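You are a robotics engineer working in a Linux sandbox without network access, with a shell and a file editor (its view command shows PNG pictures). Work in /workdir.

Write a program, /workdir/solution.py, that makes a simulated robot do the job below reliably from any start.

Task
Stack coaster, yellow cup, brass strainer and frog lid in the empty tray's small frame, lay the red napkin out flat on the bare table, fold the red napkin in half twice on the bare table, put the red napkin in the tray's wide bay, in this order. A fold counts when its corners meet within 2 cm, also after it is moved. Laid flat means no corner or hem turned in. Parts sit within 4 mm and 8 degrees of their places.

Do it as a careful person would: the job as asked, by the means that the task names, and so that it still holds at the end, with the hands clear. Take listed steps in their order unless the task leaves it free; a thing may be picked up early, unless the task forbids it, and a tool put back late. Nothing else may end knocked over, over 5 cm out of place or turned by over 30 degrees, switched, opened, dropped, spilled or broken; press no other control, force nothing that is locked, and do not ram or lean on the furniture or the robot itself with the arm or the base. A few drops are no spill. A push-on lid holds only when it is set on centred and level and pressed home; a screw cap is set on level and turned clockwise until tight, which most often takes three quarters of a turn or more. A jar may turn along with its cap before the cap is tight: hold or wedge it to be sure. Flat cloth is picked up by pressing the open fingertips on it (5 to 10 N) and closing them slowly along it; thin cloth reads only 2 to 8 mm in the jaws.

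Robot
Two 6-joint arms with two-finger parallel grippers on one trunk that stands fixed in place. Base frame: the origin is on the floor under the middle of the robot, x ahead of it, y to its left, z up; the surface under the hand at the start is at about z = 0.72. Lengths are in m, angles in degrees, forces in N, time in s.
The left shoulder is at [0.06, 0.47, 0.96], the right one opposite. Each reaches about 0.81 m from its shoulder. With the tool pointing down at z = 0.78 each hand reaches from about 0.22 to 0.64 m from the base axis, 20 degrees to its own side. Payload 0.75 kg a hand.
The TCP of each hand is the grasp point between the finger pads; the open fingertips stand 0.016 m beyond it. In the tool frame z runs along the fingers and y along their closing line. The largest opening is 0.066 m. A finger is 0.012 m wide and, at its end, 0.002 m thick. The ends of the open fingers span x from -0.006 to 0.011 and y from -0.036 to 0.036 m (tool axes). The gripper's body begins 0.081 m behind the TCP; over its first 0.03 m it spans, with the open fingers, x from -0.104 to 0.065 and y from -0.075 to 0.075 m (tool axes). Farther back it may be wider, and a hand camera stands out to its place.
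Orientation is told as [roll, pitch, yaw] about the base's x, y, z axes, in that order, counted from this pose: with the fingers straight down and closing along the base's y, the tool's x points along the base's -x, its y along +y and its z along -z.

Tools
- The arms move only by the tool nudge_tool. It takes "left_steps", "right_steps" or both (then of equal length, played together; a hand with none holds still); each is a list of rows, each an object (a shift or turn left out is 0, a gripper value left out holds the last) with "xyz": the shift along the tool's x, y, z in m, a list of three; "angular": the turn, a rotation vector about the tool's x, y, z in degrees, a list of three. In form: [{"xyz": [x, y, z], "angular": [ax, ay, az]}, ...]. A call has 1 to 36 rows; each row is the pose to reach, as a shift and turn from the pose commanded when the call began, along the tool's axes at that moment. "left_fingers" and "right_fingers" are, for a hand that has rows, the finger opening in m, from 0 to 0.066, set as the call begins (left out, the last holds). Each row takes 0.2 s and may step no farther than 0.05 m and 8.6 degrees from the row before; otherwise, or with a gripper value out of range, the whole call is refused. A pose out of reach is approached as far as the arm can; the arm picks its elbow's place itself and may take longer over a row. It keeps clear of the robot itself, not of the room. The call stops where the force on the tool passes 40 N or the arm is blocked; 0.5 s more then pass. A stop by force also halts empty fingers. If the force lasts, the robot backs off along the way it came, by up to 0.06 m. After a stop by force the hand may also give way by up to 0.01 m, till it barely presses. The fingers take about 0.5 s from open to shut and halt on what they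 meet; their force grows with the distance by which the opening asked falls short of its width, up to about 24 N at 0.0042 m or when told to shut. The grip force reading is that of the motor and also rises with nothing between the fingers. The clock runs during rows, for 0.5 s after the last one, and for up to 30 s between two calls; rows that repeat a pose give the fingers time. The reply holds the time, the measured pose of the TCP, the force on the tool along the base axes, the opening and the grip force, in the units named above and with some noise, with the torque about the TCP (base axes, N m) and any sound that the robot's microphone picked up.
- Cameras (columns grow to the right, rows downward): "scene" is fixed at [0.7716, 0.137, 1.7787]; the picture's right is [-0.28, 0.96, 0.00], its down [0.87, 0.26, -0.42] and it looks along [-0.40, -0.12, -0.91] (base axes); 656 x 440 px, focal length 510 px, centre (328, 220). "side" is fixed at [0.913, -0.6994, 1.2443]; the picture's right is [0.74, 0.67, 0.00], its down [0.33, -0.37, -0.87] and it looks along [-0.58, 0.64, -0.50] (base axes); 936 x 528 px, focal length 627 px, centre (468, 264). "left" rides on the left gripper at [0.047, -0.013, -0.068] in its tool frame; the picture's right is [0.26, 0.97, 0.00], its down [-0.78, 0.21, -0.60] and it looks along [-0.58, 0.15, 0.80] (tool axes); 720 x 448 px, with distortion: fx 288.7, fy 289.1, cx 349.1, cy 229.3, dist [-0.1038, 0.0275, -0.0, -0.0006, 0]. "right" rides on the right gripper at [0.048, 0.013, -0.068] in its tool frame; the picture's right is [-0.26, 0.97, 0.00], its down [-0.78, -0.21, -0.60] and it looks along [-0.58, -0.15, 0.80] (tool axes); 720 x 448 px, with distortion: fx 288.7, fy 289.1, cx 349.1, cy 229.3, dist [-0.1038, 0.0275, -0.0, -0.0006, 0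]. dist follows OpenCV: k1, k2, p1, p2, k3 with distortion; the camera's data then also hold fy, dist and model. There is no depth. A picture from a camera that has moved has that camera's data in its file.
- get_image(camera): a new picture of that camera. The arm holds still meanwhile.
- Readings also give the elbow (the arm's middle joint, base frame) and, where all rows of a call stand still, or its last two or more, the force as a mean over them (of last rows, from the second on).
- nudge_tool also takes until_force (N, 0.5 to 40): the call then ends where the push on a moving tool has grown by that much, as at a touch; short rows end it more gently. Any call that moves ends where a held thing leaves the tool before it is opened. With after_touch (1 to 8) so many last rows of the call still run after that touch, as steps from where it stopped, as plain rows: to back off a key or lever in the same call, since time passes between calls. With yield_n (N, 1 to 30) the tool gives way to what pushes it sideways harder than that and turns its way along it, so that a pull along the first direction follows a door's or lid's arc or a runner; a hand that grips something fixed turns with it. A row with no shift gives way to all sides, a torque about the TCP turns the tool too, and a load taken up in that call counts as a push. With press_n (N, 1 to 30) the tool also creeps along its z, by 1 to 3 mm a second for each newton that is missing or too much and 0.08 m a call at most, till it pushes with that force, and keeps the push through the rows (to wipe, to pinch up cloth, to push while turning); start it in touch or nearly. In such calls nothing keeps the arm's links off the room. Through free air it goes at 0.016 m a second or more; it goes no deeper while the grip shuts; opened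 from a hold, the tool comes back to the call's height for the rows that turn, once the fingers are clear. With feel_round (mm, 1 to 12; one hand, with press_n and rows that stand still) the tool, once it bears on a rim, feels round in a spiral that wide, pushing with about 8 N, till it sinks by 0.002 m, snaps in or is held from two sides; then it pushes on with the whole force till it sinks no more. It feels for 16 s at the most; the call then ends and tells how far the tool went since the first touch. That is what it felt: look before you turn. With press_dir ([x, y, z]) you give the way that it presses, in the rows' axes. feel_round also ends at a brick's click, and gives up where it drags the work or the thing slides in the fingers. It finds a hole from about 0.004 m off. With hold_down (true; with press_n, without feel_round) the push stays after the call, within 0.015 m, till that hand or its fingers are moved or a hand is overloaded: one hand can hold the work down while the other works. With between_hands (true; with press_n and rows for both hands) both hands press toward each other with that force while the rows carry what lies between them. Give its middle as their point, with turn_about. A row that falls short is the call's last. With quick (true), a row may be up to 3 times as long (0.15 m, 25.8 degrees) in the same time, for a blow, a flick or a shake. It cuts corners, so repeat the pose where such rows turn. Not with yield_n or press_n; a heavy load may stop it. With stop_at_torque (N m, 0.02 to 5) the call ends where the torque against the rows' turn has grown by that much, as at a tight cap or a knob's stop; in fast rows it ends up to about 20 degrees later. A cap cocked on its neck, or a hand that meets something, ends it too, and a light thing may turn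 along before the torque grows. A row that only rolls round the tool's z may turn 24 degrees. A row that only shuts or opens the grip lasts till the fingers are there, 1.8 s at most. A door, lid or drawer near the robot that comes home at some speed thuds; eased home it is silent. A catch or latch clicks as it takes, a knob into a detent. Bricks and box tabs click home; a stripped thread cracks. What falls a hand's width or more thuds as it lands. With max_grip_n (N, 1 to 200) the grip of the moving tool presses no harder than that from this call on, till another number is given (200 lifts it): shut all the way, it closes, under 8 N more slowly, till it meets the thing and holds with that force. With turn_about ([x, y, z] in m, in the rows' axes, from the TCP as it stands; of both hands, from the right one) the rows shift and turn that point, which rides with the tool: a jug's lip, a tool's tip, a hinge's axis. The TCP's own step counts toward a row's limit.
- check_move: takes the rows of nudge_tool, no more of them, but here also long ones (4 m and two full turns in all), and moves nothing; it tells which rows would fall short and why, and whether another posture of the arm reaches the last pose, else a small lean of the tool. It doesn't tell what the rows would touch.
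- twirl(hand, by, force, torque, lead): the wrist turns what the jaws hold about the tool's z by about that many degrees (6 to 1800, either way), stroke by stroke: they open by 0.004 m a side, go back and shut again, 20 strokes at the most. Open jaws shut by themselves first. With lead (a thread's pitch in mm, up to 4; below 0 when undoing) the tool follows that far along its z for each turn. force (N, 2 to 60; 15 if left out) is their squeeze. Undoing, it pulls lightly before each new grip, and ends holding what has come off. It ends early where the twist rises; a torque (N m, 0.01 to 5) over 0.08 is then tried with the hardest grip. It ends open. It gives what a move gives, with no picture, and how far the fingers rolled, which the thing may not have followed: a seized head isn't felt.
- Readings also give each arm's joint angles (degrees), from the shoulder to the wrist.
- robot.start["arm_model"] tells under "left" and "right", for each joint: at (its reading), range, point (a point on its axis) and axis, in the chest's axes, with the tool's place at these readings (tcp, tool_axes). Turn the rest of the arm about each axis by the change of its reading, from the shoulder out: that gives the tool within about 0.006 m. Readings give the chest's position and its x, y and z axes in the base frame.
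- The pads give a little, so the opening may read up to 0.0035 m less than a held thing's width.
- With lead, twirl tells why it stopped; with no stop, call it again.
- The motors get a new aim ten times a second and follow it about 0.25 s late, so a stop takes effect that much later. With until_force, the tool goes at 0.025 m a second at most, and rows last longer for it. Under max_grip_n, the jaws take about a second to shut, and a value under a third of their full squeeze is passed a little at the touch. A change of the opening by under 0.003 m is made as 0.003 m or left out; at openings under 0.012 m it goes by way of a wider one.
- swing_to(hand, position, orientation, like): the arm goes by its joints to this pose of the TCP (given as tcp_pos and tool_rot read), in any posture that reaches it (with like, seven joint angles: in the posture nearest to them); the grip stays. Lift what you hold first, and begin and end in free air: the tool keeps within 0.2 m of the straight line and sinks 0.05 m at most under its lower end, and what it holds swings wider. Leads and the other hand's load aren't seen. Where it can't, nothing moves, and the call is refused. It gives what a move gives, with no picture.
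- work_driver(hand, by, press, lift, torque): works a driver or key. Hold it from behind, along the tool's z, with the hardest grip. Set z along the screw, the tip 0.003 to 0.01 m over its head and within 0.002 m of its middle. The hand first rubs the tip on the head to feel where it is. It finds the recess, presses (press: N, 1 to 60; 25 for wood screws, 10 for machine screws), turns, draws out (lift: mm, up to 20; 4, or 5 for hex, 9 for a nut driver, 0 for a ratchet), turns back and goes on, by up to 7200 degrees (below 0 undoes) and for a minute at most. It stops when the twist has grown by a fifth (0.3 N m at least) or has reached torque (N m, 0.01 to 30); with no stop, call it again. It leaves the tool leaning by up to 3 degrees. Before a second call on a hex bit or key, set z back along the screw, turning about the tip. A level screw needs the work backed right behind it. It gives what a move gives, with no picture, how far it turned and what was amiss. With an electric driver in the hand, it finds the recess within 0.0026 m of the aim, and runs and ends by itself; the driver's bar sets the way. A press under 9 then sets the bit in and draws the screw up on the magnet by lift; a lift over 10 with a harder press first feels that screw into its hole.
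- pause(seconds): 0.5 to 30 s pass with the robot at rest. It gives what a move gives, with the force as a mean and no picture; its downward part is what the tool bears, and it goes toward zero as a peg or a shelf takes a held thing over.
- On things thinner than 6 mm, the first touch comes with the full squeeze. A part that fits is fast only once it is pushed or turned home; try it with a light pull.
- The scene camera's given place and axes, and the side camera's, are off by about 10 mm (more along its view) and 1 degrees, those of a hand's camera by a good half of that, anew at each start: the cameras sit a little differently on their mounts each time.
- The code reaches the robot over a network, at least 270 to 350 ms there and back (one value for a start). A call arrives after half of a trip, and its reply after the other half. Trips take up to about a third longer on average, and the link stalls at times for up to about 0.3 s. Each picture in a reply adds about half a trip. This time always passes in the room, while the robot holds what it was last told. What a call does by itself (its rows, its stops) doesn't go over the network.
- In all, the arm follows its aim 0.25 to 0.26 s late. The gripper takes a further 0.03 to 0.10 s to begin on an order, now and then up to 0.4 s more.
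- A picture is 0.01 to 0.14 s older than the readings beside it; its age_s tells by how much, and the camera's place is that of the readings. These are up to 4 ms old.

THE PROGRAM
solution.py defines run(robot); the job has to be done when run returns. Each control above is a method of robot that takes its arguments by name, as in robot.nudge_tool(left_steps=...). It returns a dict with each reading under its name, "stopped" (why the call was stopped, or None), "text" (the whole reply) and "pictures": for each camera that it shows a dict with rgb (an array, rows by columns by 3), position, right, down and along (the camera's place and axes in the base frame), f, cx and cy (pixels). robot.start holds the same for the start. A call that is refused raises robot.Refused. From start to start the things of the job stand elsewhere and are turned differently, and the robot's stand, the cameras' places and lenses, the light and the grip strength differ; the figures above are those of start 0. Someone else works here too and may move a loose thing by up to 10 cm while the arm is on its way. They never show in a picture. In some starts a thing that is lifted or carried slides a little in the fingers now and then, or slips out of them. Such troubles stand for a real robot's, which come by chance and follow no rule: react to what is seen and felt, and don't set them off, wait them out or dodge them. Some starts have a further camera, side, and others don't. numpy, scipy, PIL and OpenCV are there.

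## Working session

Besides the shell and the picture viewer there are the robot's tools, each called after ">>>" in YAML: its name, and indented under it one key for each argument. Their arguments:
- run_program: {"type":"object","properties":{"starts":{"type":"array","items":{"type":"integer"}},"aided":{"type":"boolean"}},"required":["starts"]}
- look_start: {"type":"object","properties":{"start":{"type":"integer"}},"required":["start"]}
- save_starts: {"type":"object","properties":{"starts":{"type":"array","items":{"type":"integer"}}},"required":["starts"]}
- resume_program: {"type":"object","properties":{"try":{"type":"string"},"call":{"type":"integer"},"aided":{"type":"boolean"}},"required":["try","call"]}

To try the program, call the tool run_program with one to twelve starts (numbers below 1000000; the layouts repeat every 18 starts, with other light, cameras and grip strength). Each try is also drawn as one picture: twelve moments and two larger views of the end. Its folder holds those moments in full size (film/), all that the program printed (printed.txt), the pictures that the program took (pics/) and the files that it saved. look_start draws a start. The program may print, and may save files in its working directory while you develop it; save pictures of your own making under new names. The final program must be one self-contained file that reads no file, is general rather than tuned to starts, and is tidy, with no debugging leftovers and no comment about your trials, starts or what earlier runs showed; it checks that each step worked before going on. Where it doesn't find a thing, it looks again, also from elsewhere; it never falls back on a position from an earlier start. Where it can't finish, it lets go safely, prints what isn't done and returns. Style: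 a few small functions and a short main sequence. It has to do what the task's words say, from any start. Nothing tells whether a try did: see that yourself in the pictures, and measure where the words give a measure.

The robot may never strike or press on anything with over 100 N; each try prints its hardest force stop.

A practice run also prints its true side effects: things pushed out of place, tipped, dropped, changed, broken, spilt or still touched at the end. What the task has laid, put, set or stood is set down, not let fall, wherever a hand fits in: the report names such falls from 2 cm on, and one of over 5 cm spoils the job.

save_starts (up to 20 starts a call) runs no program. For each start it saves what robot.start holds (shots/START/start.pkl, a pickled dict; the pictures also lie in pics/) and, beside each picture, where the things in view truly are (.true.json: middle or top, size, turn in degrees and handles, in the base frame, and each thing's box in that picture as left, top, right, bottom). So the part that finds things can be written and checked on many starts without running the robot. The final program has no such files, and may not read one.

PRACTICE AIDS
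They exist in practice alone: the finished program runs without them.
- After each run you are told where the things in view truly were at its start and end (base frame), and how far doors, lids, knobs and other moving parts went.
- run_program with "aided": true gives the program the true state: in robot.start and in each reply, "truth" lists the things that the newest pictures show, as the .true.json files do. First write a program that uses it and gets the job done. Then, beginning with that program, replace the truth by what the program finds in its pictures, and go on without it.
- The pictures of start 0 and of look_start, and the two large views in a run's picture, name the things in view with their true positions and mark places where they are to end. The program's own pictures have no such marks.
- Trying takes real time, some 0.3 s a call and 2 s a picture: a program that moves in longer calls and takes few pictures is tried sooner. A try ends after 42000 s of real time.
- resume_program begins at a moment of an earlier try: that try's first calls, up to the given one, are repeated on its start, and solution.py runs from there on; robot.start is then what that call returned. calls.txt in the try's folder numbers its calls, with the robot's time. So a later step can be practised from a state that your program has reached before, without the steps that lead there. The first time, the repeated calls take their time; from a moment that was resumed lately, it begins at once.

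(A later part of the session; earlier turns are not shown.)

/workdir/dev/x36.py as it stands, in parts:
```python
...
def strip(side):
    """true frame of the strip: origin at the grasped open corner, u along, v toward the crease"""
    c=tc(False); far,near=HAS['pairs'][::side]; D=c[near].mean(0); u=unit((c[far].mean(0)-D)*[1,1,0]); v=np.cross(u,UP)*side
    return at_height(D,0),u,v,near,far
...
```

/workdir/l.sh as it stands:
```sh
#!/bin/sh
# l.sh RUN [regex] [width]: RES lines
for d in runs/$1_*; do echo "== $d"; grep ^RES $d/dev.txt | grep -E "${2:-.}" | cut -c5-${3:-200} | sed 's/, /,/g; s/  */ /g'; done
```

View /workdir/tmp/v.png

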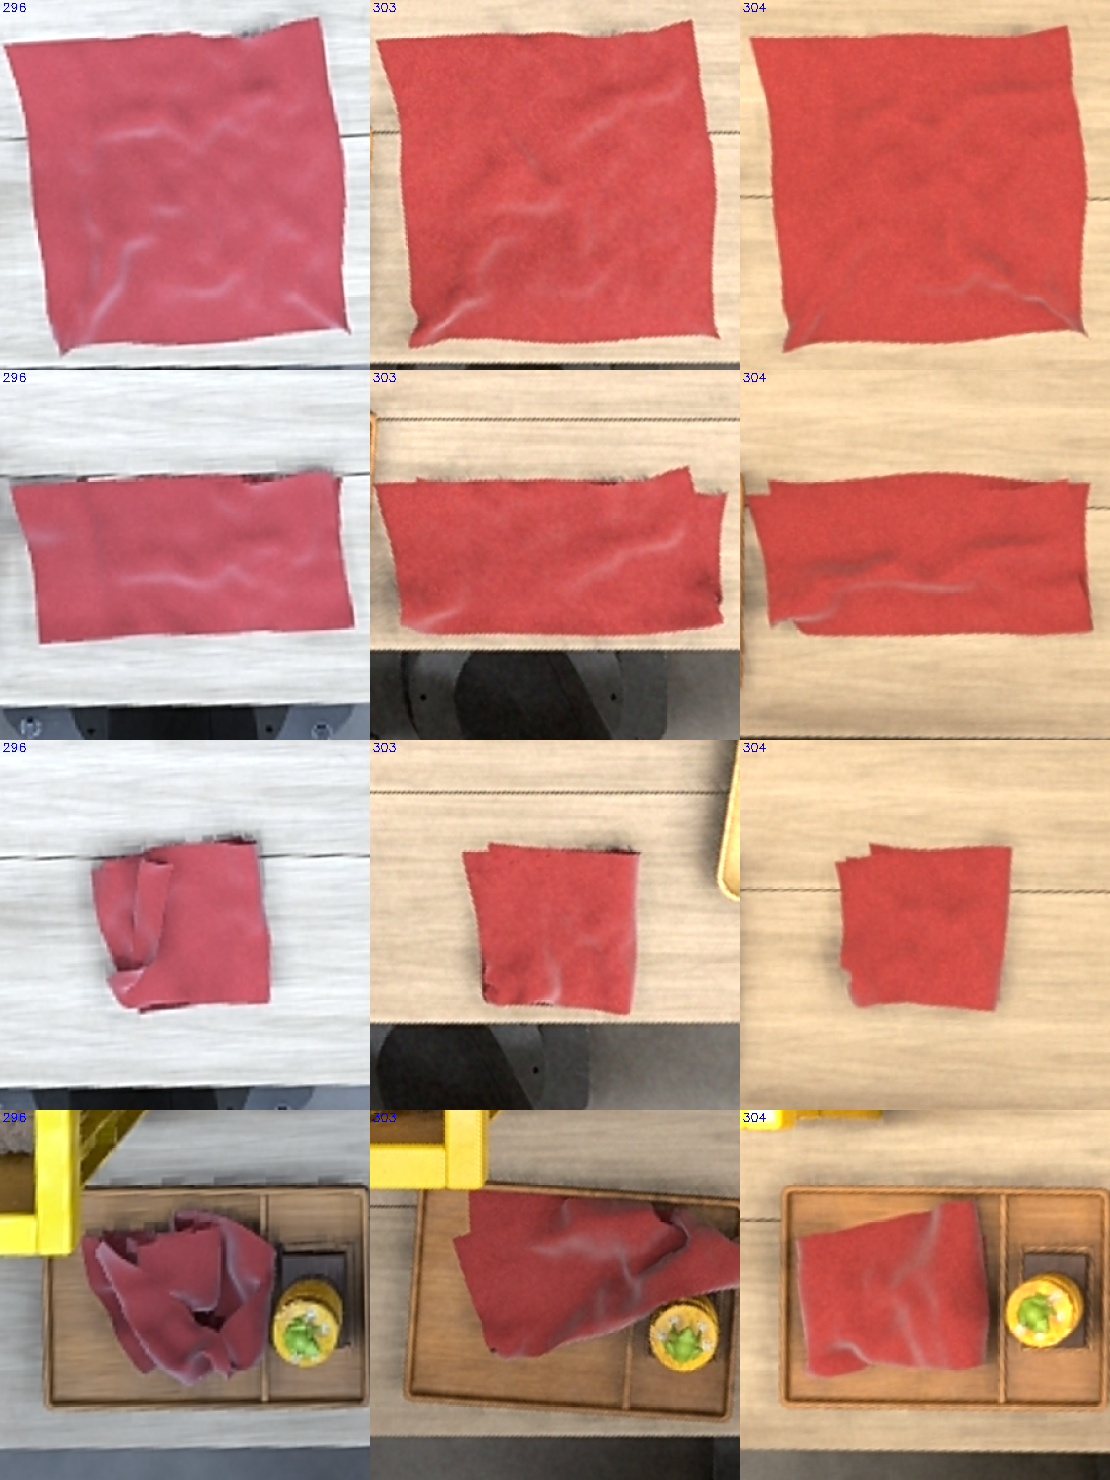

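```bash
cd /workdir; grep -l 'quick' runs/*/solution.py | head
```

```text
(no output)
```

```bash
cd /workdir; ./l.sh 226 'heap|overview|hem|close|sweep|pulled|spread|release|tow|laid' 170 | awk '/^==/{p=($2~/296|300|301/)} p' | cut -c1-170 | head -70;  python3 tmp/tops.py 226 '300 301' 300 '0 1 2 3 4 5'; cat tmp/tops.py; cat tmp/ov.py
```

```text
== runs/226_start296
 overview 0.0203 [157,159] -2 0.81 [131,142,152,132] (0.31,0.766)
 overview 0.0198 [155,156] -3 0.82 [129,140,148,131] (0.31,0.766)
heap [[104,109,3],[8,-49,1],[172,-150,1],[225,3,20]] (0.43,0.764)
 overview 0.0296 [190,216] -32 0.72 [139,183,188,174] (0.43,0.764)
 hem [(1,5),(2,4)] [[104,111],[8,-47],[172,-148],[225,5]]
 close r (2,[2,0,2],114,112,89)
 sweep True r 0.0014 hd-246 t10>114 [0,0,-2] [[4,2,-12]]
 pulled -40 (1,[6,0,2],-2,94) [259,20] [[122,110],[-15,-59],[190,-210],[258,-32]]
 close l (1,[1,-2,2],-2,2,86)
 sweep True l 0.0018 hd-2 t30>-2 [1,1,-1] [[13,-11,-11]]
 spread [266. 245. 270. 272.] [385. 359.] [5,21,20,6] (0.92,0.743) 0.121 [0.0018,0.0014]
 release hd-45 t14>143 [17] [13,-10,-10] [262. 236. 270. 272.] [383. 351.]
 overview 0.0688 [271,281] 5 0.9 [263,246,264,267] (0.93,0.732)
laid [1,2,3,0] [268,242,274,272] [357,389] [3,7,6,5] (0.93,0.732)
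state laid 195
 overview 0.0688 [271,281] 5 0.9 [263,246,264,267] (0.93,0.732)
 overview 0.0708 [276,283] 8 0.91 [270,258,266,262] (0.96,0.733)
 overview 0.0363 [139,290] 3 0.9 [133,268,124,280] (0.5,0.737)
 overview 0.0363 [139,290] 3 0.9 [133,266,126,280] (0.5,0.737)
 overview 0.0363 [139,290] 3 0.9 [133,266,126,280] (0.5,0.737)
 overview 0.0186 [144,146] 6 0.89 [119,122,138,137] (0.27,0.751)
 overview 0.0186 [143,146] 6 0.89 [116,122,138,139] (0.27,0.751)
 overview 0.0186 [144,146] 6 0.89 [116,123,137,139] (0.27,0.751)
 tow [401,-50] [0,-20] [[452,28],[441,-5],[449,-34],[440,37]]
 overview 0.0187 [143,147] 7 0.88 [117,125,137,137] (0.26,0.751)
 overview 0.0177 [144,164] 14 0.75 [121,104,109,149] (0.25,0.785)
== runs/226_start300
 overview 0.0206 [156,161] 18 0.82 [134,144,146,137] (0.32,0.766)
 overview 0.0199 [153,158] 18 0.82 [132,144,143,134] (0.32,0.766)
heap [[71,83,1],[5,-44,1],[187,-94,1],[188,109,2]] (0.48,0.762)
 overview 0.0342 [193,224] -16 0.79 [148,159,186,209] (0.48,0.762)
 hem [(1,3),(2,4)] [[71,83],[5,-44],[187,-94],[188,109]]
 tow [550,35] [-46,-39] [[456,184],[365,59],[520,-45],[581,175]]
 overview 0.0393 [195,246] -34 0.82 [115,212,183,235] (0.55,0.758)
 hem [(1,2),(2,4)] [[71,85],[-20,-40],[135,-144],[196,76]]
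 close r (2,[-1,-2,2],101,105,89)
 sweep True r 0.0014 hd-264 t35>96 [2,-2,-4] [[4,-1,-14]]
 pulled -40 (1,[-4,0,2],5,83) [250,-9] [[95,109],[-44,-64],[160,-203],[213,8]]
 close l (1,[0,0,2],5,5,86)
 sweep True l 0.0017 hd5 t35>5 [0,2,-2] [[20,4,-17]]
 spread [257. 261. 232. 225.] [377. 308.] [9,20,22,1] (0.89,0.742) 0.121 [0.0017,0.0014]
 release hd-45 t14>141 [7] [23,3,-17] [252. 253. 231. 227.] [376. 300.]
 overview 0.0686 [271,282] 3 0.9 [261,256,257,236] (0.92,0.734)
 hem [(1,10),(2,6)] [[239,162],[-20,135],[-11,-131],[220,-64]]
 close r (2,[2,2,-6],52,51,94)
 sweep True r 0.002 hd52 t10>52 [2,0,-4] [[15,-1,-12]]
 close l (1,[0,-1,2],-42,-47,74)
 sweep True l 0.0017 hd-42 t10>-42 [-1,1,-3] [[20,0,-5]]
 spread [263. 265. 236. 230.] [385. 312.] [9,2,18,2] (0.88,0.743) 0.121 [0.0017,0.002]
 release hd-46 t15>135 [2] [20,0,0] [262. 263. 234. 231.] [385. 310.]
 overview 0.0686 [271,283] 1 0.89 [262,256,256,237] (0.94,0.733)
 hem [(1,8),(2,8)] [[247,154],[-14,133],[-12,-133],[217,-75]]
 close r (2,[1,2,-8],48,52,80)
 sweep True r 0.0017 hd48 t10>48 [4,-1,-4] [[12,0,-13]]
 close l (1,[0,-1,2],-46,-49,74)
 sweep True l 0.0017 hd-46 t10>-46 [-2,1,-3] [[11,0,-3]]
 spread [268. 259. 234. 230.] [385. 310.] [8,6,18,2] (0.9,0.741) 0.121 [0.0017,0.0017]
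 release hd-45 t15>137 [2] [12,0,-3] [266. 258. 233. 230.] [385. 307.]
 overview 0.0675 [271,277] 0 0.9 [264,252,242,245] (0.92,0.733)
 hem [(1,9),(2,8)] [[261,143],[-4,137],[-15,-126],[217,-83]]
 close r (2,[2,2,-7],45,44,69)
 sweep True r 0.0017 hd45 t10>45 [3,-7,-4] [[10,-1,-13]]
 close l (1,[1,-2,2],-45,-65,57)
 sweep True l 0.0017 hd-45 t10>-45 [0,-2,-3] [[16,0,-4]]
 spread [267. 263. 233. 231.] [386. 311.] [8,6,15,2] (0.9,0.741) 0.121 [0.0017,0.0017]
 release hd-45 t14>137 [3] [17,0,-3] [264. 261. 233. 231.] [385. 308.]
== runs/226_start301
 overview 0.0201 [157,159] 2 0.81 [129,138,153,129] (0.31,0.766)
 overview 0.0195 [152,159] 0 0.81 [130,136,149,129] (0.31,0.766)
import sys,glob,cv2,numpy as np
run=sys.argv[1]; S=int(sys.argv[3]) if len(sys.argv)>3 else 240; cols=[]
for s in sys.argv[2].split():
    F=sorted(glob.glob(f'runs/{run}_start{s}/top*.png')); idx=list(map(int,sys.argv[4].split())) if len(sys.argv)>4 else range(4); c=[]
    for i in idx:
        t=cv2.resize(cv2.imread(F[i]),(S,S),interpolation=cv2.INTER_AREA) if i<len(F) else np.zeros((S,S,3),np.uint8)
        t=(np.clip(t/max(np.percentile(t,99),1),0,1)*255).astype('uint8'); cv2.putText(t,s,(2,11),0,.4,(255,0,0)); c.append(t)
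    cols.append(np.vstack(c))
k=1500//S; 
if len(cols)>k: cols+=[0*cols[0]]*(-len(cols)%k)
cv2.imwrite('tmp/v.png',np.vstack([np.hstack(cols[i:i+k]) for i in range(0,len(cols),k)]))
import sys,glob,re,json,cv2
import numpy as np
# ov.py RUN 'starts' 'overview indices' [size] [event]: rectified scene pictures at log events (x up, y left)
run,starts,which=sys.argv[1:4]; S=int(sys.argv[4]) if len(sys.argv)>4 else 180; ev=sys.argv[5] if len(sys.argv)>5 else 'overview'; rows=[]
for s in starts.split():
    d=f'runs/{run}_start{s}'; L=open(d+'/dev.txt').read().split('\n'); F=sorted([f for f in glob.glob(d+'/pics/*.png') if '/000_' not in f],key=lambda f:int(f.split('/')[-1].split('_')[0]))
    pl=[i for i,l in enumerate(L) if re.match(r'#\d+ pic',l)]; F=F[-len(pl):]; C=[(i,f) for i,f in zip(pl,F) if 'scene' in f]
    E=[i for i,l in enumerate(L) if re.match(r'RES +'+ev,l)]; row=[]
    for w in map(int,which.split()):
        if w>=len(E) or -w>len(E): row.append(np.zeros((S,S,3),np.uint8)); continue
        f=C[sum(i<E[w] for i,_ in C)-1][1]; im=cv2.imread(f); c=json.load(open(f[:-4]+'.json'))
        def rect(m,r,n):
            x,y=np.meshgrid(np.linspace(r,-r,n)+m[0],np.linspace(r,-r,n)+m[1],indexing='ij'); p=np.dstack([x,y,0*x+.723])-c['position']; z=p@c['along']
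            return cv2.remap(im,(c['cx']+c['f']*(p@c['right'])/z).astype('f'),(c['cy']+c['f']*(p@c['down'])/z).astype('f'),cv2.INTER_CUBIC),x,y
        t,x,y=rect([.43,-.05],.4,200); t=t.astype(float)+3; red=(np.log(t[...,2]/t[...,1])-np.log(t[...,1]/t[...,0])>.5).astype('uint8'); n,lab,st,_=cv2.connectedComponentsWithStats(red); k=lab==1+np.argmax(st[1:,4])
        t=rect([(x[k].max()+x[k].min())/2,(y[k].max()+y[k].min())/2],.19,S)[0]; t=(np.clip(t/max(np.percentile(t,99),1),0,1)**.9*255).astype('uint8'); cv2.putText(t,f'{s}:'+f.split('/')[-1][:3],(2,11),0,.38,(255,0,0)); row.append(t)
    rows.append(np.hstack(row))
if len(which.split())<3:
    k=1500//rows[0].shape[1]; rows+=[0*rows[0]]*(-len(rows)%k); rows=[np.hstack(rows[i:i+k]) for i in range(0,len(rows),k)]
cv2.imwrite('tmp/v.png',np.vstack(rows))
```

```bash
cd /workdir; ./l.sh 226 'heap|overview|hem|close|sweep|pulled|spread|release|tow|laid' 170 | awk '/^==/{p=($2~/301/)} p' | cut -c1-170 | head -70;  python3 tmp/ov.py 226 '300 301 289' '1 2 3 4 5' 300
```

```text
== runs/226_start301
 overview 0.0201 [157,159] 2 0.81 [129,138,153,129] (0.31,0.766)
 overview 0.0195 [152,159] 0 0.81 [130,136,149,129] (0.31,0.766)
heap [[154,93,12],[71,0,1],[156,-77,1],[146,132,1]] (0.33,0.776)
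 overview 0.0215 [137,214] -30 0.74 [43,201,127,214] (0.33,0.776)
 hem [(1,24),(2,3)] [[154,91],[71,-2],[156,-79],[146,130]]
 close r (2,[0,-3,2],104,101,89)
 sweep True r 0.0019 hd-256 t30>104 [4,0,-2] [[7,-2,-12]]
 pulled -40 None [113,187] [[170,16],[146,-107],[227,-174],[158,60]]
 overview 0.0222 [106,265] 1 0.79 [59,215,110,250] (0.34,0.762)
 hem [(1,35),(2,11)] [[170,16],[146,-107],[237,-185],[158,60]]
 tow [503,-67] [-38,14] [[458,107],[420,-12],[482,-98],[444,148]]
 overview 0.0222 [108,266] -10 0.78 [59,219,105,253] (0.34,0.762)
 hem [(1,41),(2,5)] [[168,20],[130,-99],[192,-185],[154,61]]
 tow [474,-63] [-38,14] [[456,112],[400,0],[446,-93],[444,151]]
 overview 0.0221 [107,265] -20 0.78 [55,221,106,254] (0.34,0.763)
 hem [(1,42),(2,6)] [[166,25],[110,-87],[156,-180],[154,64]]
 close r (2,[-2,0,-5],94,87,83)
 sweep True r 0.0023 hd-266 t10>94 [2,0,-2] [[10,-2,-12]]
 pulled -40 None [127,201] [[191,-80],[160,-199],[255,-272],[174,-39]]
 overview 0.021 [114,251] -2 0.74 [60,203,110,238] (0.32,0.761)
 hem [(1,19),(2,13)] [[191,-80],[160,-199],[261,-274],[174,-39]]
```

View /workdir/tmp/v.png

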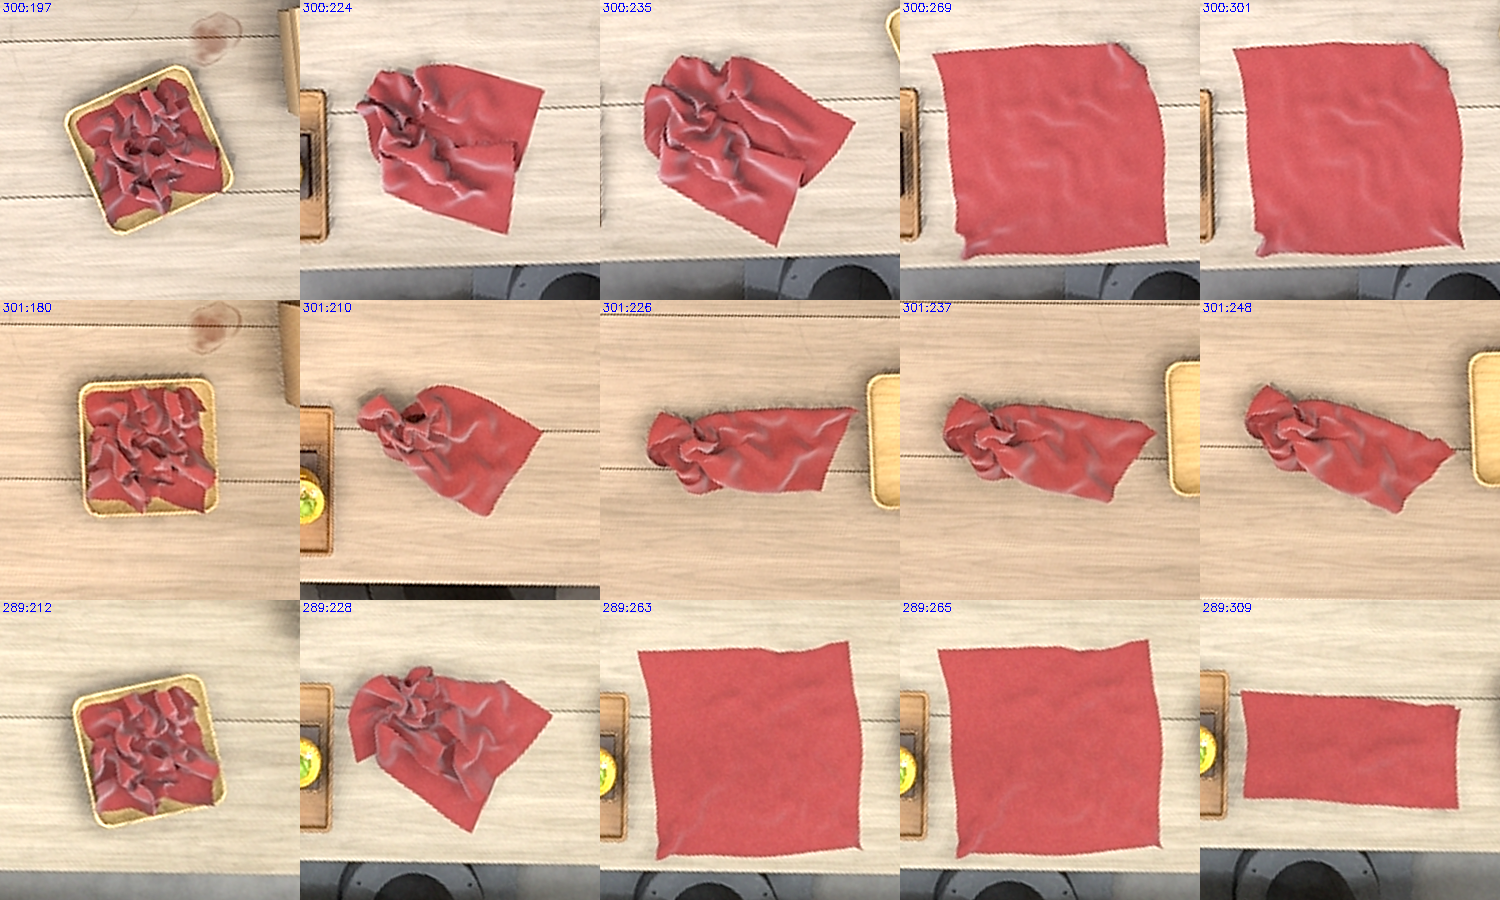

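```bash
cd /workdir; python3 tmp/crop.py '226_296 225_261' 'stroked:0:left:-1 stroked:0:left:1 sweep:1:left:0' 3 '(100,0,620,330)'; cp tmp/v.png tmp/v1.png;  python3 tmp/crop.py '226_289 226_303' 'grips:0:left:-1 grips:0:right:0 sweep:1:left:0' 3 '(100,0,620,330)'; python3 -c "
import cv2,numpy as np
cv2.imwrite('tmp/v.png',np.vstack([cv2.imread('tmp/v1.png'),cv2.imread('tmp/v.png')]))"; for r in 224 225 226; do ./l.sh $r 'sweep True l|spread|release|laid \[|F1' 170 | awk '/^==/{printf "\n%s",substr($2,6); next} $1=="sweep"{printf " %s %s %s",$5,$6,$8} $1=="spread"{printf " sp %s",$3} $1=="release"{printf " rel %s %s %s",$4,$5,$7} $1=="laid"{printf " laid %s %s %s",$3,$4,$5} $1=="F1"{printf " F1 %s",$5}' ; done | cut -c1-220
```

```text
224_start276 hd-2 t25>-2 [[20,-7,-11]] sp 251. rel [14] [19,-7,-14] 243. laid [267,270,270,270] [374,387] [6,8,5,6] F1 [5,11,5]
224_start278 hd-16 t30>-16 [[18,0,-9]] sp 258. rel [16] [19,-2,-10] 252. laid [266,271,272,268] [373,389] [2,7,16,6] F1 [9,6,6]
224_start279 hd-23 t30>-23 [[11,-4,-20]] sp 253. rel [10] [11,-1,-28] 244. laid [263,264,269,273] [371,384] [12,8,1,5] F1 [7,12,5]
224_start280 hd-11 t35>-11 [[18,-7,-6]] sp 254. rel [15] [17,-6,-6] 249. laid [265,267,271,274] [376,385] [3,8,4,7] F1 [5,8,6]
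224_start281 hd-10 t35>-10 [[17,-8,-9]] sp 257. rel [9] [18,-7,-13] 249. laid [271,267,269,275] [375,390] [9,5,3,3] F1 [3,9,3]
224_start282 hd13 t35>13 [[18,0,-6]] sp 258. rel [9] [18,0,-6] 252. laid [264,269,262,270] [368,386] [1,1,1,1] F1 [5,5,1]
224_start283 hd12 t30>12 [[16,-1,-5]] sp 259. rel [13] [17,1,-8] 253. laid [272,253,266,270] [361,388] [1,13,1,3] F1 [7,11,3]
224_start284 hd3 t30>3 [[20,4,-12]] sp 262. rel [9] [20,7,-14] 254. laid [270,257,265,273] [365,387] [3,16,4,3] F1 [13,14,1]
224_start285 hd5 t35>5 [[21,6,-15]] sp 267. rel [12] [23,7,-15] 259. laid [265,263,268,269] [370,384] [8,5,3,10] F1 [2,9,8]
224_start286 hd13 t30>13 [[14,-3,-17]] sp 260. rel [14] [15,3,-21] 251. laid [275,266,272,269] [374,391] [9,8,4,5] F1 [4,14,5]
224_start287 hd3 t25>3 [[17,-8,-8]] sp 258. rel [13] [19,-6,-14] 252. laid [271,269,258,260] [357,389] [4,1,24,4] F1 [6,13,1]
224_start288 hd-3 t30>-3 [[18,0,-13]] sp 261. rel [12] [19,4,-17] 253. laid [270,265,272,272] [372,391] [10,7,3,5] F1 [10,9,4]
225_start248 hd12 t30>12 [[22,5,-12]] sp 267. rel [11] [23,4,-14] 258. laid [264,264,271,273] [369,389] [1,10,1,1] F1 [8,8,2]
225_start261 hd1 t25>1 [[12,-13,-9]] sp 249. rel [16] [13,-9,-11] 244. laid [266,245,273,271] [355,389] [4,7,2,3] F1 [11,35,14]
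225_start279 hd-20 t25>-20 [[15,-6,-5]] sp 256. rel [15] [17,-2,-8] 251. laid [264,265,272,274] [375,384] [1,8,5,7] F1 [10,6,7]
225_start280 hd-24 t30>-24 [[17,3,-5]] sp 257. rel [16] [16,2,-6] 252. laid [256,270,271,272] [369,386] [1,8,3,6] F1 [-12,-7,7]
225_start287 hd4 t25>4 [[16,-4,-14]] sp 260. rel [13] [18,1,-18] 253. laid [272,265,268,275] [374,390] [8,8,4,3] F1 [7,12,2]
225_start289 hd6 t30>6 [[18,-2,-20]] sp 264. rel [10] [19,3,-18] 255. laid [273,264,269,271] [371,391] [12,7,5,4] F1 [4,20,2]
225_start290 hd5 t35>5 [[17,0,-17]] sp 262. rel [13] [10,2,-25] 248. laid [272,265,272,274] [375,391] [10,3,6,8] F1 [107,-7,5]
225_start291 hd10 t35>10 [[16,-1,-8]] sp 259. rel [15] [16,0,-10] 253. laid [271,264,268,271] [370,389] [1,7,7,2] F1 [7,12,4]
225_start292 hd-4 t30>-4 [[19,-2,-17]] sp 259. rel [12] [18,-2,-20] 251. laid [269,267,273,274] [376,390] [11,7,2,3] F1 [2,44,12]
225_start293 hd4 t30>4 [[20,-7,-9]] sp 259. rel [10] [21,-5,-12] 252. laid [266,268,262,260] [361,386] [12,5,12,4] F1 [3,2,3]
225_start294 hd-1 t25>-1 [[18,-7,-10]] sp 250. rel [11] [18,-5,-12] 243. laid [268,264,260,262] [355,389] [13,7,10,4] F1 [15,7,2]
225_start296 hd2 t25>2 [[21,-7,-13]] sp 256. rel [17] [21,-5,-14] 248. laid [270,270,272,269] [376,388] [2,7,14,7] F1 [8,7,8]
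226_start289 hd5 t30>5 [[17,-5,-19]] sp 260. rel [10] [17,-1,-21] 250. laid [270,267,271,271] [374,389] [13,7,9,6] F1 [7,8,5]
226_start290 hd5 t35>5 [[20,4,-11]] sp 265. rel [13] [21,6,-14] 257. laid [263,269,274,274] [372,391] [1,7,1,7] F1 [14,14,2]
226_start292 hd7 t30>7 [[20,-6,-18]] sp 261. rel [12] [19,-3,-20] 252. laid [269,269,273,270] [374,390] [9,6,4,3] F1 [9,6,5]
226_start296 hd-2 t30>-2 [[13,-11,-11]] sp 245. rel [17] [13,-10,-10] 236. laid [268,242,274,272] [357,389] [3,7,6,5] F1 [13,34,7]
226_start297
226_start299 hd5 t30>5 [[21,4,-7]] sp 262. rel [8] [21,6,-11] 255. laid [272,253,268,269] [365,386] [6,5,5,2] F1 [5,13,8]
226_start300 hd5 t35>5 [[20,4,-17]] sp 261. rel [7] [23,3,-17] 253. hd-42 t10>-42 [[20,0,-5]] sp 265. rel [2] [20,0,0] 263. hd-46 t10>-46 [[11,0,-3]] sp 259. rel [2] [12,0,-3] 258. hd-45 t10>-45 [[16,0,-4]] sp 263. rel [
226_start301
226_start302 hd-5 t30>-5 [[20,5,-10]] sp 264. rel [10] [21,6,-12] 259. laid [263,257,273,273] [365,388] [1,11,4,1] F1 [4,14,4]
226_start303 hd6 t35>6 [[18,-2,-19]] sp 260. rel [8] [24,-4,-15] 252. laid [264,268,274,273] [371,391] [6,6,3,4] F1 [-5,36,1]
226_start304 hd1 t25>1 [[18,-6,-13]] sp 267. rel [10] [19,7,-15] 261. laid [271,263,270,272] [372,389] [10,6,2,5] F1 [-14,20,5]
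226_start306 hd2 t30>2 [[16,-2,-15]] sp 260. rel [11] [18,0,-19] 252. laid [271,269,269,274] [375,390] [11,1,3,3] F1 [8,9,2]
```

View /workdir/tmp/v.png

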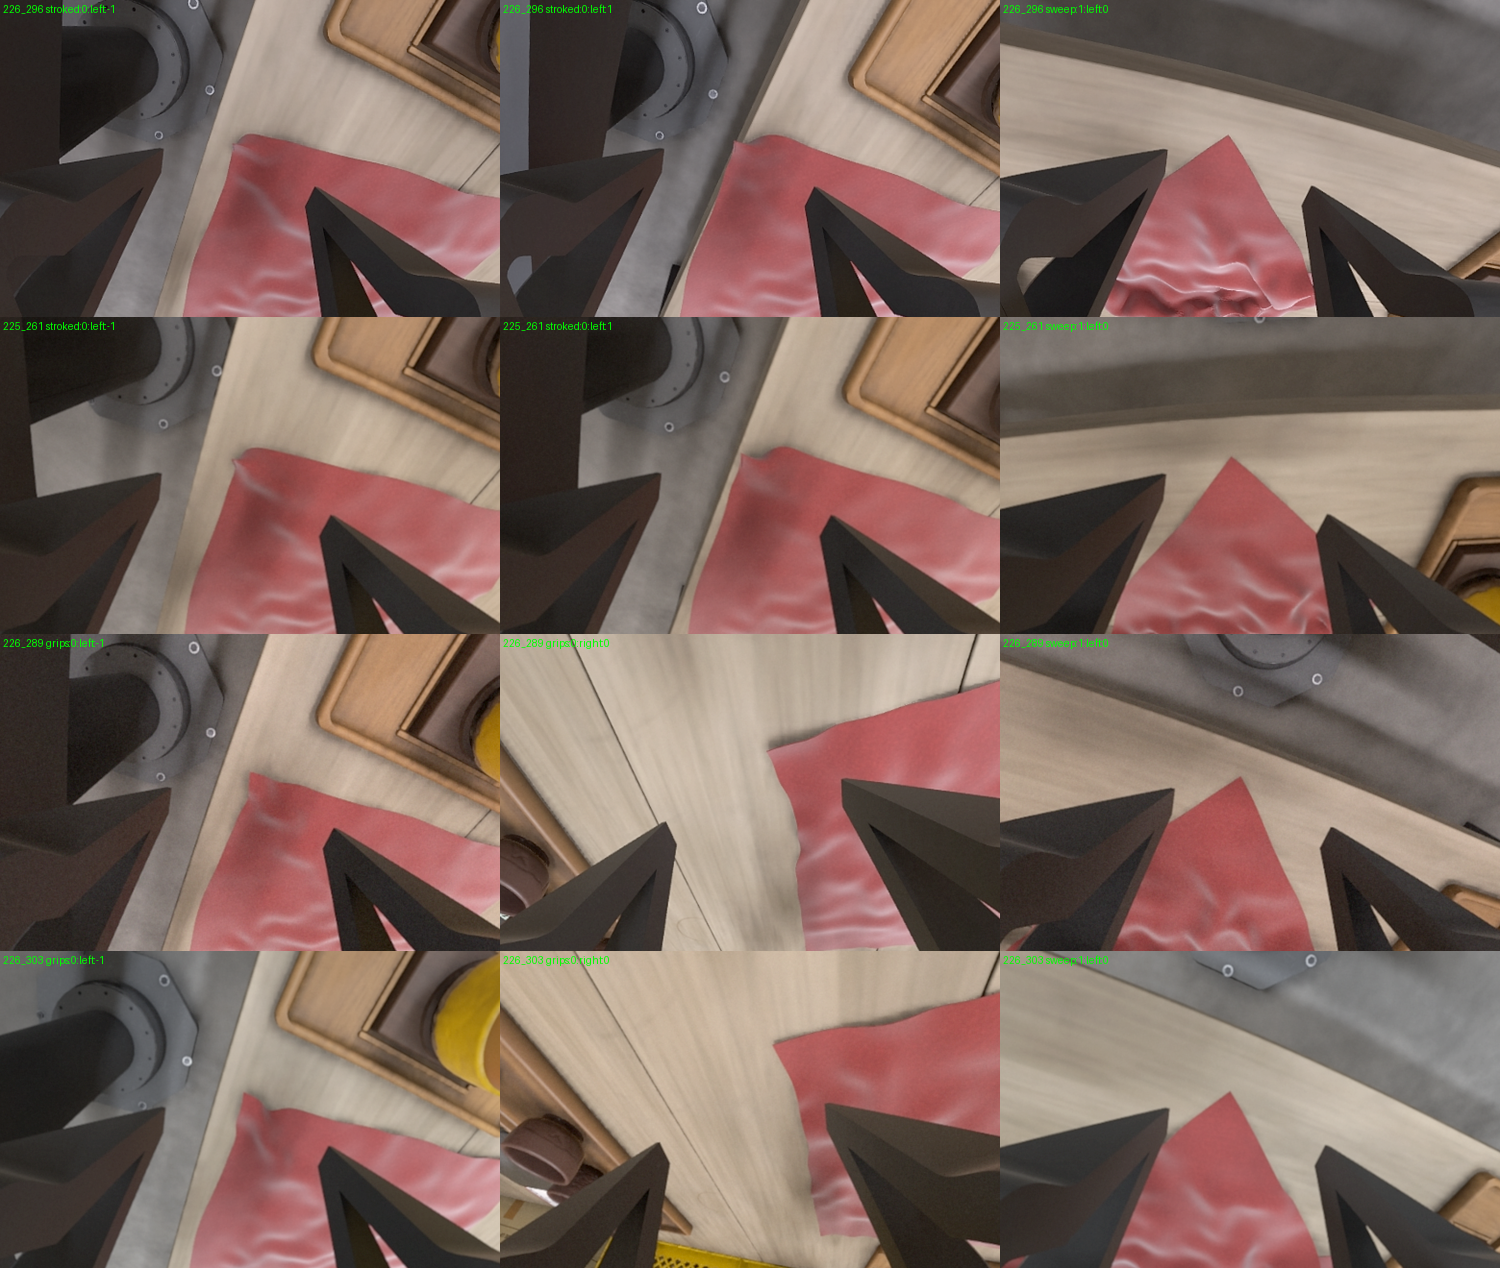

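```bash
cd /workdir; cat tmp/st9.py | head -30; python3 tmp/st9.py 223 | cut -c1-250; ./l.sh 226 'land|st |eased' 200 | awk '/^==/{p=($2~/304/)} p' | head -14; grep -n "def h_hang" -A8 dev/log3.py; grep -n "def h_land" -A4 dev/log3.py;  grep -n "def h_stage" -A6 dev/log3.py
```

```text
import re,glob,sys
rows=[]
for d in sorted(glob.glob('runs/2*')):
    n=int(d[5:8])
    if n<int(sys.argv[1]): continue
    L=[l[3:].strip().replace(', ',',') for l in open(d+'/dev.txt') if l.startswith('RES')]
    P=eval(L[0][2:]); v=' '.join(f'{k}{str(x).lstrip("0")}' for k,x in P.items() if k not in('lay','pics')) if n<224 else 'cur'
    row=[v,d[5:8],d[14:]]
    for l in L:
        w=l.split()
        if w[0]=='laid': s=eval(w[2]); row+=[s[0],s[2]]
        if w[0]=='grips': le=re.findall(r'\[\s*(-?\d+)\s+(-?\d+)\]',l)[0]
        if w[0]=='pinch': W=eval(w[1]); row+=['|',','.join(le),'w%.0f/%.0f'%(W[0]*10,W[1]*10),w[5]]
        if w[0]=='trial' and min(eval(w[1]))<.0006: row+=['SLIP']
        if w[0]=='F1': a,b=eval(w[4]),eval(w[6]); row+=['=>',*a[:2],*b[:2],'BAD'*(max(a[0]**2+a[1]**2,b[0]**2+b[1]**2)>400)]; rows.append(row)
last=None
for r in sorted(rows,key=lambda r:r[:3]):
    if r[0]!=last: print('--',r[0]); last=r[0]
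    print(*r[1:])
-- cur
224 276 267 270 | 15,15 w17/17 [11,-13,17,-7] => 5 11 9 17 
224 278 266 272 | 10,15 w19/15 [15,-9,15,-12] => 9 6 8 15 
224 279 263 269 | -5,15 w0/16 [1,-6,17,-10] | -5,15 w18/16 [4,-9,14,7] => 7 12 6 11 
224 280 265 271 | 0,15 w0/17 [-1,-9,17,-9] | -5,15 w17/17 [8,-7,14,2] => 5 8 10 10 
224 281 271 269 | -15,20 w18/18 [17,-8,15,-7] => 3 9 9 8 
224 282 264 262 | 5,35 w0/19 [-5,-7,11,-7] | 0,40 w19/19 [13,-8,9,1] => 5 5 5 8 
224 283 272 266 | 10,15 w17/17 [19,-8,13,-7] => 7 11 4 11 
224 284 270 265 | 15,15 w17/14 [13,-13,-2,-10] => 13 14 -5 14 
224 285 265 268 | -5,15 w18/18 [7,-16,18,-6] => 2 9 9 12 
224 286 275 272 | 15,15 w17/17 [13,-14,15,-12] => 4 14 8 16 
224 287 271 258 | 15,15 w18/18 [13,-12,11,-12] => 6 13 -6 24 BAD
224 288 270 272 | 5,15 w19/18 [11,-11,13,-12] => 10 9 6 12 
225 248 264 271 | 15,15 w17/17 [9,-10,17,-9] => 8 8 7 13 
225 261 266 273 | -10,15 w17/17 [21,-6,16,-9] => 11 35 13 14 BAD
225 279 264 272 | 5,15 w0/16 [-6,-5,14,-13] | 0,15 w16/16 [15,-7,13,-4] => 10 6 10 10 
225 280 256 271 | 5,15 w0/17 [-10,-4,16,-11] | 5,15 w17/20 [14,-6,11,-36] => -12 -7 -21 8 BAD
225 287 272 268 | 15,15 w18/18 [13,-12,16,-9] => 7 12 3 7 
225 289 273 269 | -15,20 w15/0 [49,-10,-4,-5] | -15,20 w18/18 [-22,-25,15,-9] => 4 20 2 20 BAD
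225 290 272 272 | 15,15 w23/0 [29,-28,-6,-7] | 15,15 w20/0 [28,1,-7,-7] | 15,15 w23/0 [25,4,-10,-6] | 15,15 w26/17 [19,-9,10,-13] => 107 -7 1 -21 BAD
225 291 271 268 | -10,15 w17/20 [16,-10,13,-10] => 7 12 7 13 
225 292 269 273 | 5,15 w0/16 [-6,-4,13,-26] | 5,15 w16/16 [3,-23,17,18] => 2 44 12 25 BAD
225 293 266 262 | 15,15 w18/16 [13,-12,15,-7] => 3 2 -14 20 BAD
225 294 268 260 | 15,15 w17/17 [19,-6,14,-11] => 15 7 -1 22 BAD
225 296 270 272 | 10,15 w0/22 [0,0,19,-10] | 5,15 w18/18 [14,-10,11,4] => 8 7 6 11 
226 289 270 271 | -15,20 w18/18 [11,-10,17,-9] => 7 8 6 11 
226 290 263 274 | 15,15 w17/17 [18,-5,17,-10] => 14 14 13 12 
226 292 269 273 | -10,15 w0/19 [0,3,14,-14] | -10,15 w22/19 [12,-12,0,2] => 9 6 7 15 
226 296 268 274 | -10,15 w0/18 [7,-8,19,-8] | -10,15 w18/18 [9,-8,-1,2] => 13 34 8 12 BAD
226 299 272 268 | -10,20 w16/16 [10,-14,18,-6] => 5 13 6 16 
226 302 263 273 | 15,15 w19/15 [8,-13,14,-11] => 4 14 7 11 
226 303 264 274 | -10,15 w11/18 [0,-10,18,-17] => -5 36 23 34 BAD
226 304 271 270 | 15,15 w16/16 [18,-12,15,-9] => -14 20 4 21 BAD
226 306 271 269 | -10,15 w0/15 [0,4,16,-9] | -10,15 w15/15 [13,-13,0,1] => 8 9 5 9 
-- f13 rise fm3
223 266 274 271 | 15,15 w22/20 [15,-17,13,-14] => 4 13 4 11 
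223 267 264 267 | 0,15 w20/38 [12,-12,11,-10] => 1 6 -9 9 
223 269 269 272 | 15,15 w18/22 [10,-14,12,-15] => -5 13 4 14 
-- f18 rise2.009
223 268 270 273 | 10,15 w17/17 [10,-13,14,-10] => 4 6 3 9 
223 270 267 271 | 5,15 w18/16 [13,-10,15,-8] => 10 5 5 10 
223 274 268 273 | 5,15 w0/17 [-8,-7,16,-11] | 5,15 w17/17 [15,-9,12,2] => 14 6 7 8 
-- w1.036 grips(0.88, 0.7, 0.45) pulls(0.7, 0.3, 0) fm3
223 271 274 263 | 10,15 w19/19 [10,-17,3,-16] => -3 -20 -11 -11 BAD
223 272 273 264 | 15,15 w16/16 [26,-15,11,-12] => 4 17 8 19 BAD
223 273 271 272 | -15,20 w16/21 [12,-13,13,-12] => 7 8 6 8 
-- w1.04 rise2.009 fm3
223 264 271 276 | -5,35 w17/17 [13,-10,15,-16] => 7 6 9 12 
223 265 272 271 | 10,15 w18/0 [13,-14,1,-5] | 10,15 w20/17 [2,-29,10,-7] => 4 9 4 12 
223 275 269 264 | 15,15 w12/16 [21,0,8,-13] => 38 10 6 3 BAD
== runs/226_start304
 land l [0,1,2] 0.4
 land r [-1,0,2] -0.5
 st [[0,1],[-1,0]]
 st [[-1,0],[-1,-1]]
 st [[-1,0],[-2,-1]]
 eased [[0,0,3],[0,1,2]] [0.0168,0.0166]
 eased [[2,1,4]] [0.0083]
 eased [[0,0,5]] [0.0087]
 eased [[-1,-2,2]] [0.0083]
 eased [[2,1,3]] [0.0083]
```

```bash
cd /workdir; cat > tmp/st11.py <<'E'
import re,glob,sys,collections
R=collections.defaultdict(list)
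for d in sorted(glob.glob('runs/2*')):
    n=int(d[5:8])
    if n<int(sys.argv[1]): continue
    try: L=[l[3:].strip().replace(', ',',') for l in open(d+'/dev.txt') if l.startswith('RES')]
    except: continue
    s='';ch=None;res='FAIL'
    for l in L:
        w=l.split()
        if w[0]=='heap' and ch is None:
            c=eval(w[1]); ch=round(((c[1][0]-c[2][0])**2+(c[1][1]-c[2][1])**2)**.5)
        if w[0] in('tow','spread'): s+=w[0][0]
        if w[0]=='pulled' and 'None' in l: s+='n'
        if w[0]=='laid': q=eval(w[2]); res='%d/%d'%(q[1],q[2]); break
    if ch: R[int(d[14:])%18].append(f'{n}_{d[14:]}:c{ch},{s},{res}')
for k in sorted(R): print(k,*R[k])
E
python3 tmp/st11.py 217
```

```text
0 218_198:c167,s,270/272 219_216:c134,s,268/273 222_252:c121,s,266/273 223_270:c168,s,269/271 224_288:c171,s,265/272 226_306:c167,s,269/269
1 219_217:c112,s,263/274 221_235:c186,s,266/275 222_253:c183,s,265/276 223_271:c174,stts,267/263 225_289:c156,s,264/269 226_289:c186,s,267/271
2 218_200:c265,s,263/270 219_218:c182,,FAIL 223_272:c238,s,263/264 225_290:c183,s,265/272 226_290:c177,s,269/274
3 218_201:c202,ss,253/259 219_219:c185,,FAIL 221_237:c163,s,261/268 222_255:c193,s,261/272 223_273:c172,s,265/272 225_291:c189,s,264/268
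4 221_238:c189,s,269/268 222_256:c273,s,266/260 223_274:c212,s,271/273 225_292:c177,s,267/273 226_292:c140,s,269/273
5 218_203:c180,s,264/270 221_239:c168,s,271/266 222_257:c184,ststs,FAIL 223_275:c192,s,261/264 225_293:c197,s,268/262
6 217_186:c193,s,265/271 218_204:c187,s,264/270 221_240:c174,s,262/265 222_258:c132,s,269/271 224_276:c175,s,270/270 225_294:c172,s,264/260
7 217_187:c83,ssssss,FAIL 218_205:c174,,FAIL 219_223:c195,s,264/249 222_259:c143,ssss,FAIL
8 217_188:c180,s,271/264 221_242:c276,s,267/271 222_260:c179,s,266/272 224_278:c169,s,271/272 225_296:c257,s,270/272 226_296:c193,s,242/274
9 217_189:c169,ttts,253/272 219_225:c167,s,267/271 221_243:c131,ts,266/269 222_261:c214,ts,266/263 224_279:c223,s,264/269 225_261:c174,ts,245/273 225_279:c217,s,265/272
10 217_190:c160,s,268/269 219_226:c184,s,269/259 222_262:c118,ts,270/259 224_280:c188,s,267/271 225_280:c206,s,270/271
11 217_191:c131,s,263/269 218_209:c187,s,265/268 221_245:c187,s,256/271 222_263:c136,s,259/271 224_281:c199,s,267/269 226_299:c196,ts,253/268
12 217_192:c273,tttttt,FAIL 218_210:c208,ts,258/269 219_228:c210,ts,FAIL 223_264:c210,ts,262/276 224_282:c164,ts,269/262 226_300:c189,tssss,FAIL
13 217_193:c191,s,261/264 223_265:c183,s,261/271 224_283:c185,ts,253/266 226_301:c115,nttn,FAIL
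14 217_194:c174,s,261/271 218_212:c122,s,254/271 219_230:c183,,FAIL 221_248:c176,s,259/255 223_266:c161,s,266/271 224_284:c173,s,257/265 225_248:c174,s,264/271 226_302:c217,s,257/273
15 217_195:c193,s,265/266 223_267:c119,s,259/267 224_285:c203,s,263/268 226_303:c194,s,268/274
16 217_196:c181,ss,266/248 218_214:c255,s,266/274 219_232:c171,s,268/272 223_268:c180,s,268/273 224_286:c175,s,266/272 226_304:c225,s,263/270
17 217_197:c141,tttt,FAIL 218_215:c184,s,269/269 223_269:c167,s,262/272 224_287:c163,s,269/258 225_287:c194,s,265/268
```

```bash
cd /workdir; for r in 221_start243 222_start261 224_start276 225_start261 226_start296 225_start289 225_start279 224_start278; do echo $r; grep '^RES' runs/$r/dev.txt | awk '$2=="F2"{print; exit} $2=="far"{f=$0} $2=="off"{if(f)print f; f=""; print}' | sed 's/, /,/g;s/^RES *//' | cut -c1-190; done; python3 - <<'E'
import cv2,glob,numpy as np
I=[]
for r in '221_start243 222_start261 224_start276 225_start261 226_start296'.split():
    F=sorted(glob.glob(f'/workdir/runs/{r}/top*.png')); I.append(np.vstack([cv2.resize(cv2.imread(F[i]),(300,300)) for i in (1,2)]))
cv2.imwrite('/workdir/tmp/v.png',np.hstack(I))
E
```

```text
221_start243
far [440,27] c [[-13,22,1],[5,-2,5],[-47,8,59],[-51,32,59]] tips [[-20,115,17],[-44,20,12]] ['hd49 t31>-36','hd-0 t15>49'] [0.0024,0.0019]
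off [429,24] [[-13,-10,1],[13,10,3],[-8,-66,36],[-16,-85,23]] tip [7,-51,13]
off [409,37] [[-10,-11,1],[11,11,4],[5,-76,14],[-5,-85,21]] tip [27,-20,18]
F2 True 3D 98 xy 97 [[-10,29,1],[11,51,4],[5,-36,14],[-5,-45,21]]
222_start261
far [430,38] c [[-10,7,7],[-6,3,16],[-44,6,44],[-49,4,50]] tips [[-20,117,19],[-44,24,13]] ['hd49 t30>-36','hd-0 t15>49'] [0.0014,0.0017]
off [427,27] [[-3,-2,6],[3,2,14],[1,-48,37],[10,-60,37]] tip [-1,-43,16]
off [428,29] [[-3,-3,2],[3,3,7],[7,2,32],[6,-13,47]] tip [-3,-1,19]
F2 True 3D 68 xy 68 [[-5,26,3],[0,31,7],[1,-19,27],[4,-37,4]]
224_start276
far [460,50] c [[3,10,1],[11,5,7],[-38,3,35],[-61,8,34]] tips [[-19,109,20],[-39,31,12]] ['hd49 t32>-33','hd0 t15>52'] [0.0017,0.0017]
off [452,56] [[-2,-4,2],[2,4,8],[-10,-79,19],[-1,-84,15]] tip [15,-73,13]
off [448,62] [[-2,-4,2],[2,4,9],[-1,-24,35],[-3,-29,32]] tip [20,-15,22]
F2 True 3D 73 xy 72 [[-5,28,2],[-1,37,8],[0,-29,27],[6,-35,18]]
225_start261
far [439,45] c [[-37,20,4],[-8,16,25],[-43,1,48],[-60,8,19]] tips [[-50,113,14],[-47,23,13]] ['hd51 t32>-34','hd0 t15>49'] [0.0017,0.002]
off [374,38] [[4,-16,6],[-4,16,25],[19,-63,11],[13,-42,6]] tip [71,-58,14]
off [386,40] [[0,-16,5],[0,16,26],[5,-65,11],[4,-43,6]] tip [60,9,23]
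F2 False 3D 82 xy 81 [[-2,11,5],[-2,43,26],[3,-38,11],[2,-16,6]]
226_start296
far [473,47] c [[-34,27,0],[-10,12,23],[-52,16,46],[-58,13,47]] tips [[-19,121,19],[-48,23,12]] ['hd49 t32>-34','hd0 t15>50'] [0.0018,0.0018]
off [451,24] [[-6,-12,4],[6,12,29],[-33,-54,14],[-6,-60,5]] tip [21,-44,13]
off [448,35] [[-6,-17,5],[6,17,11],[-6,26,1],[3,-46,14]] tip [21,16,18]
F2 True 3D 73 xy 72 [[-5,-12,5],[6,22,11],[-5,31,1],[3,-41,14]]
225_start289
far [447,29] c [[-9,8,1],[3,0,4],[-55,9,44],[-60,5,53]] tips [[-19,117,18],[-51,23,11]] ['hd49 t32>-36','hd-0 t15>50'] [0.0018,0.0018]
off [443,27] [[-4,-7,1],[4,6,2],[-3,-48,44],[3,-53,52]] tip [-8,-56,12]
off [443,27] [[-4,-7,1],[4,6,2],[5,-10,1],[12,-9,3]] tip [-8,12,17]
F2 True 3D 17 xy 17 [[-8,-2,1],[0,11,2],[1,-5,1],[8,-4,3]]
225_start279
far [428,42] c [[-3,18,3],[6,12,9],[-50,5,46],[-59,3,47]] tips [[-39,108,15],[-48,21,12]] ['hd49 t31>-35','hd0 t15>50'] [0.0022,0.0018]
off [424,40] [[-4,-4,4],[4,4,9],[15,-53,34],[17,-68,50]] tip [1,-58,14]
off [424,41] [[-4,-4,1],[4,4,3],[13,-13,1],[19,-9,6]] tip [2,9,19]
F2 True 3D 24 xy 23 [[-12,2,1],[-4,10,3],[5,-8,1],[11,-4,6]]
224_start278
far [486,51] c [[-7,16,5],[-4,5,9],[-53,28,52],[-59,20,55]] tips [[-17,123,17],[-50,23,13]] ['hd49 t32>-33','hd0 t15>49'] [0.0015,0.0019]
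off [476,46] [[-6,-1,5],[6,2,12],[-9,-38,48],[-3,-44,48]] tip [-8,-47,14]
off [477,46] [[-5,-2,1],[5,2,3],[-10,14,1],[-2,11,6]] tip [-6,17,19]
F2 True 3D 19 xy 19 [[-2,-8,1],[8,-4,3],[-7,8,1],[1,5,6]]
```

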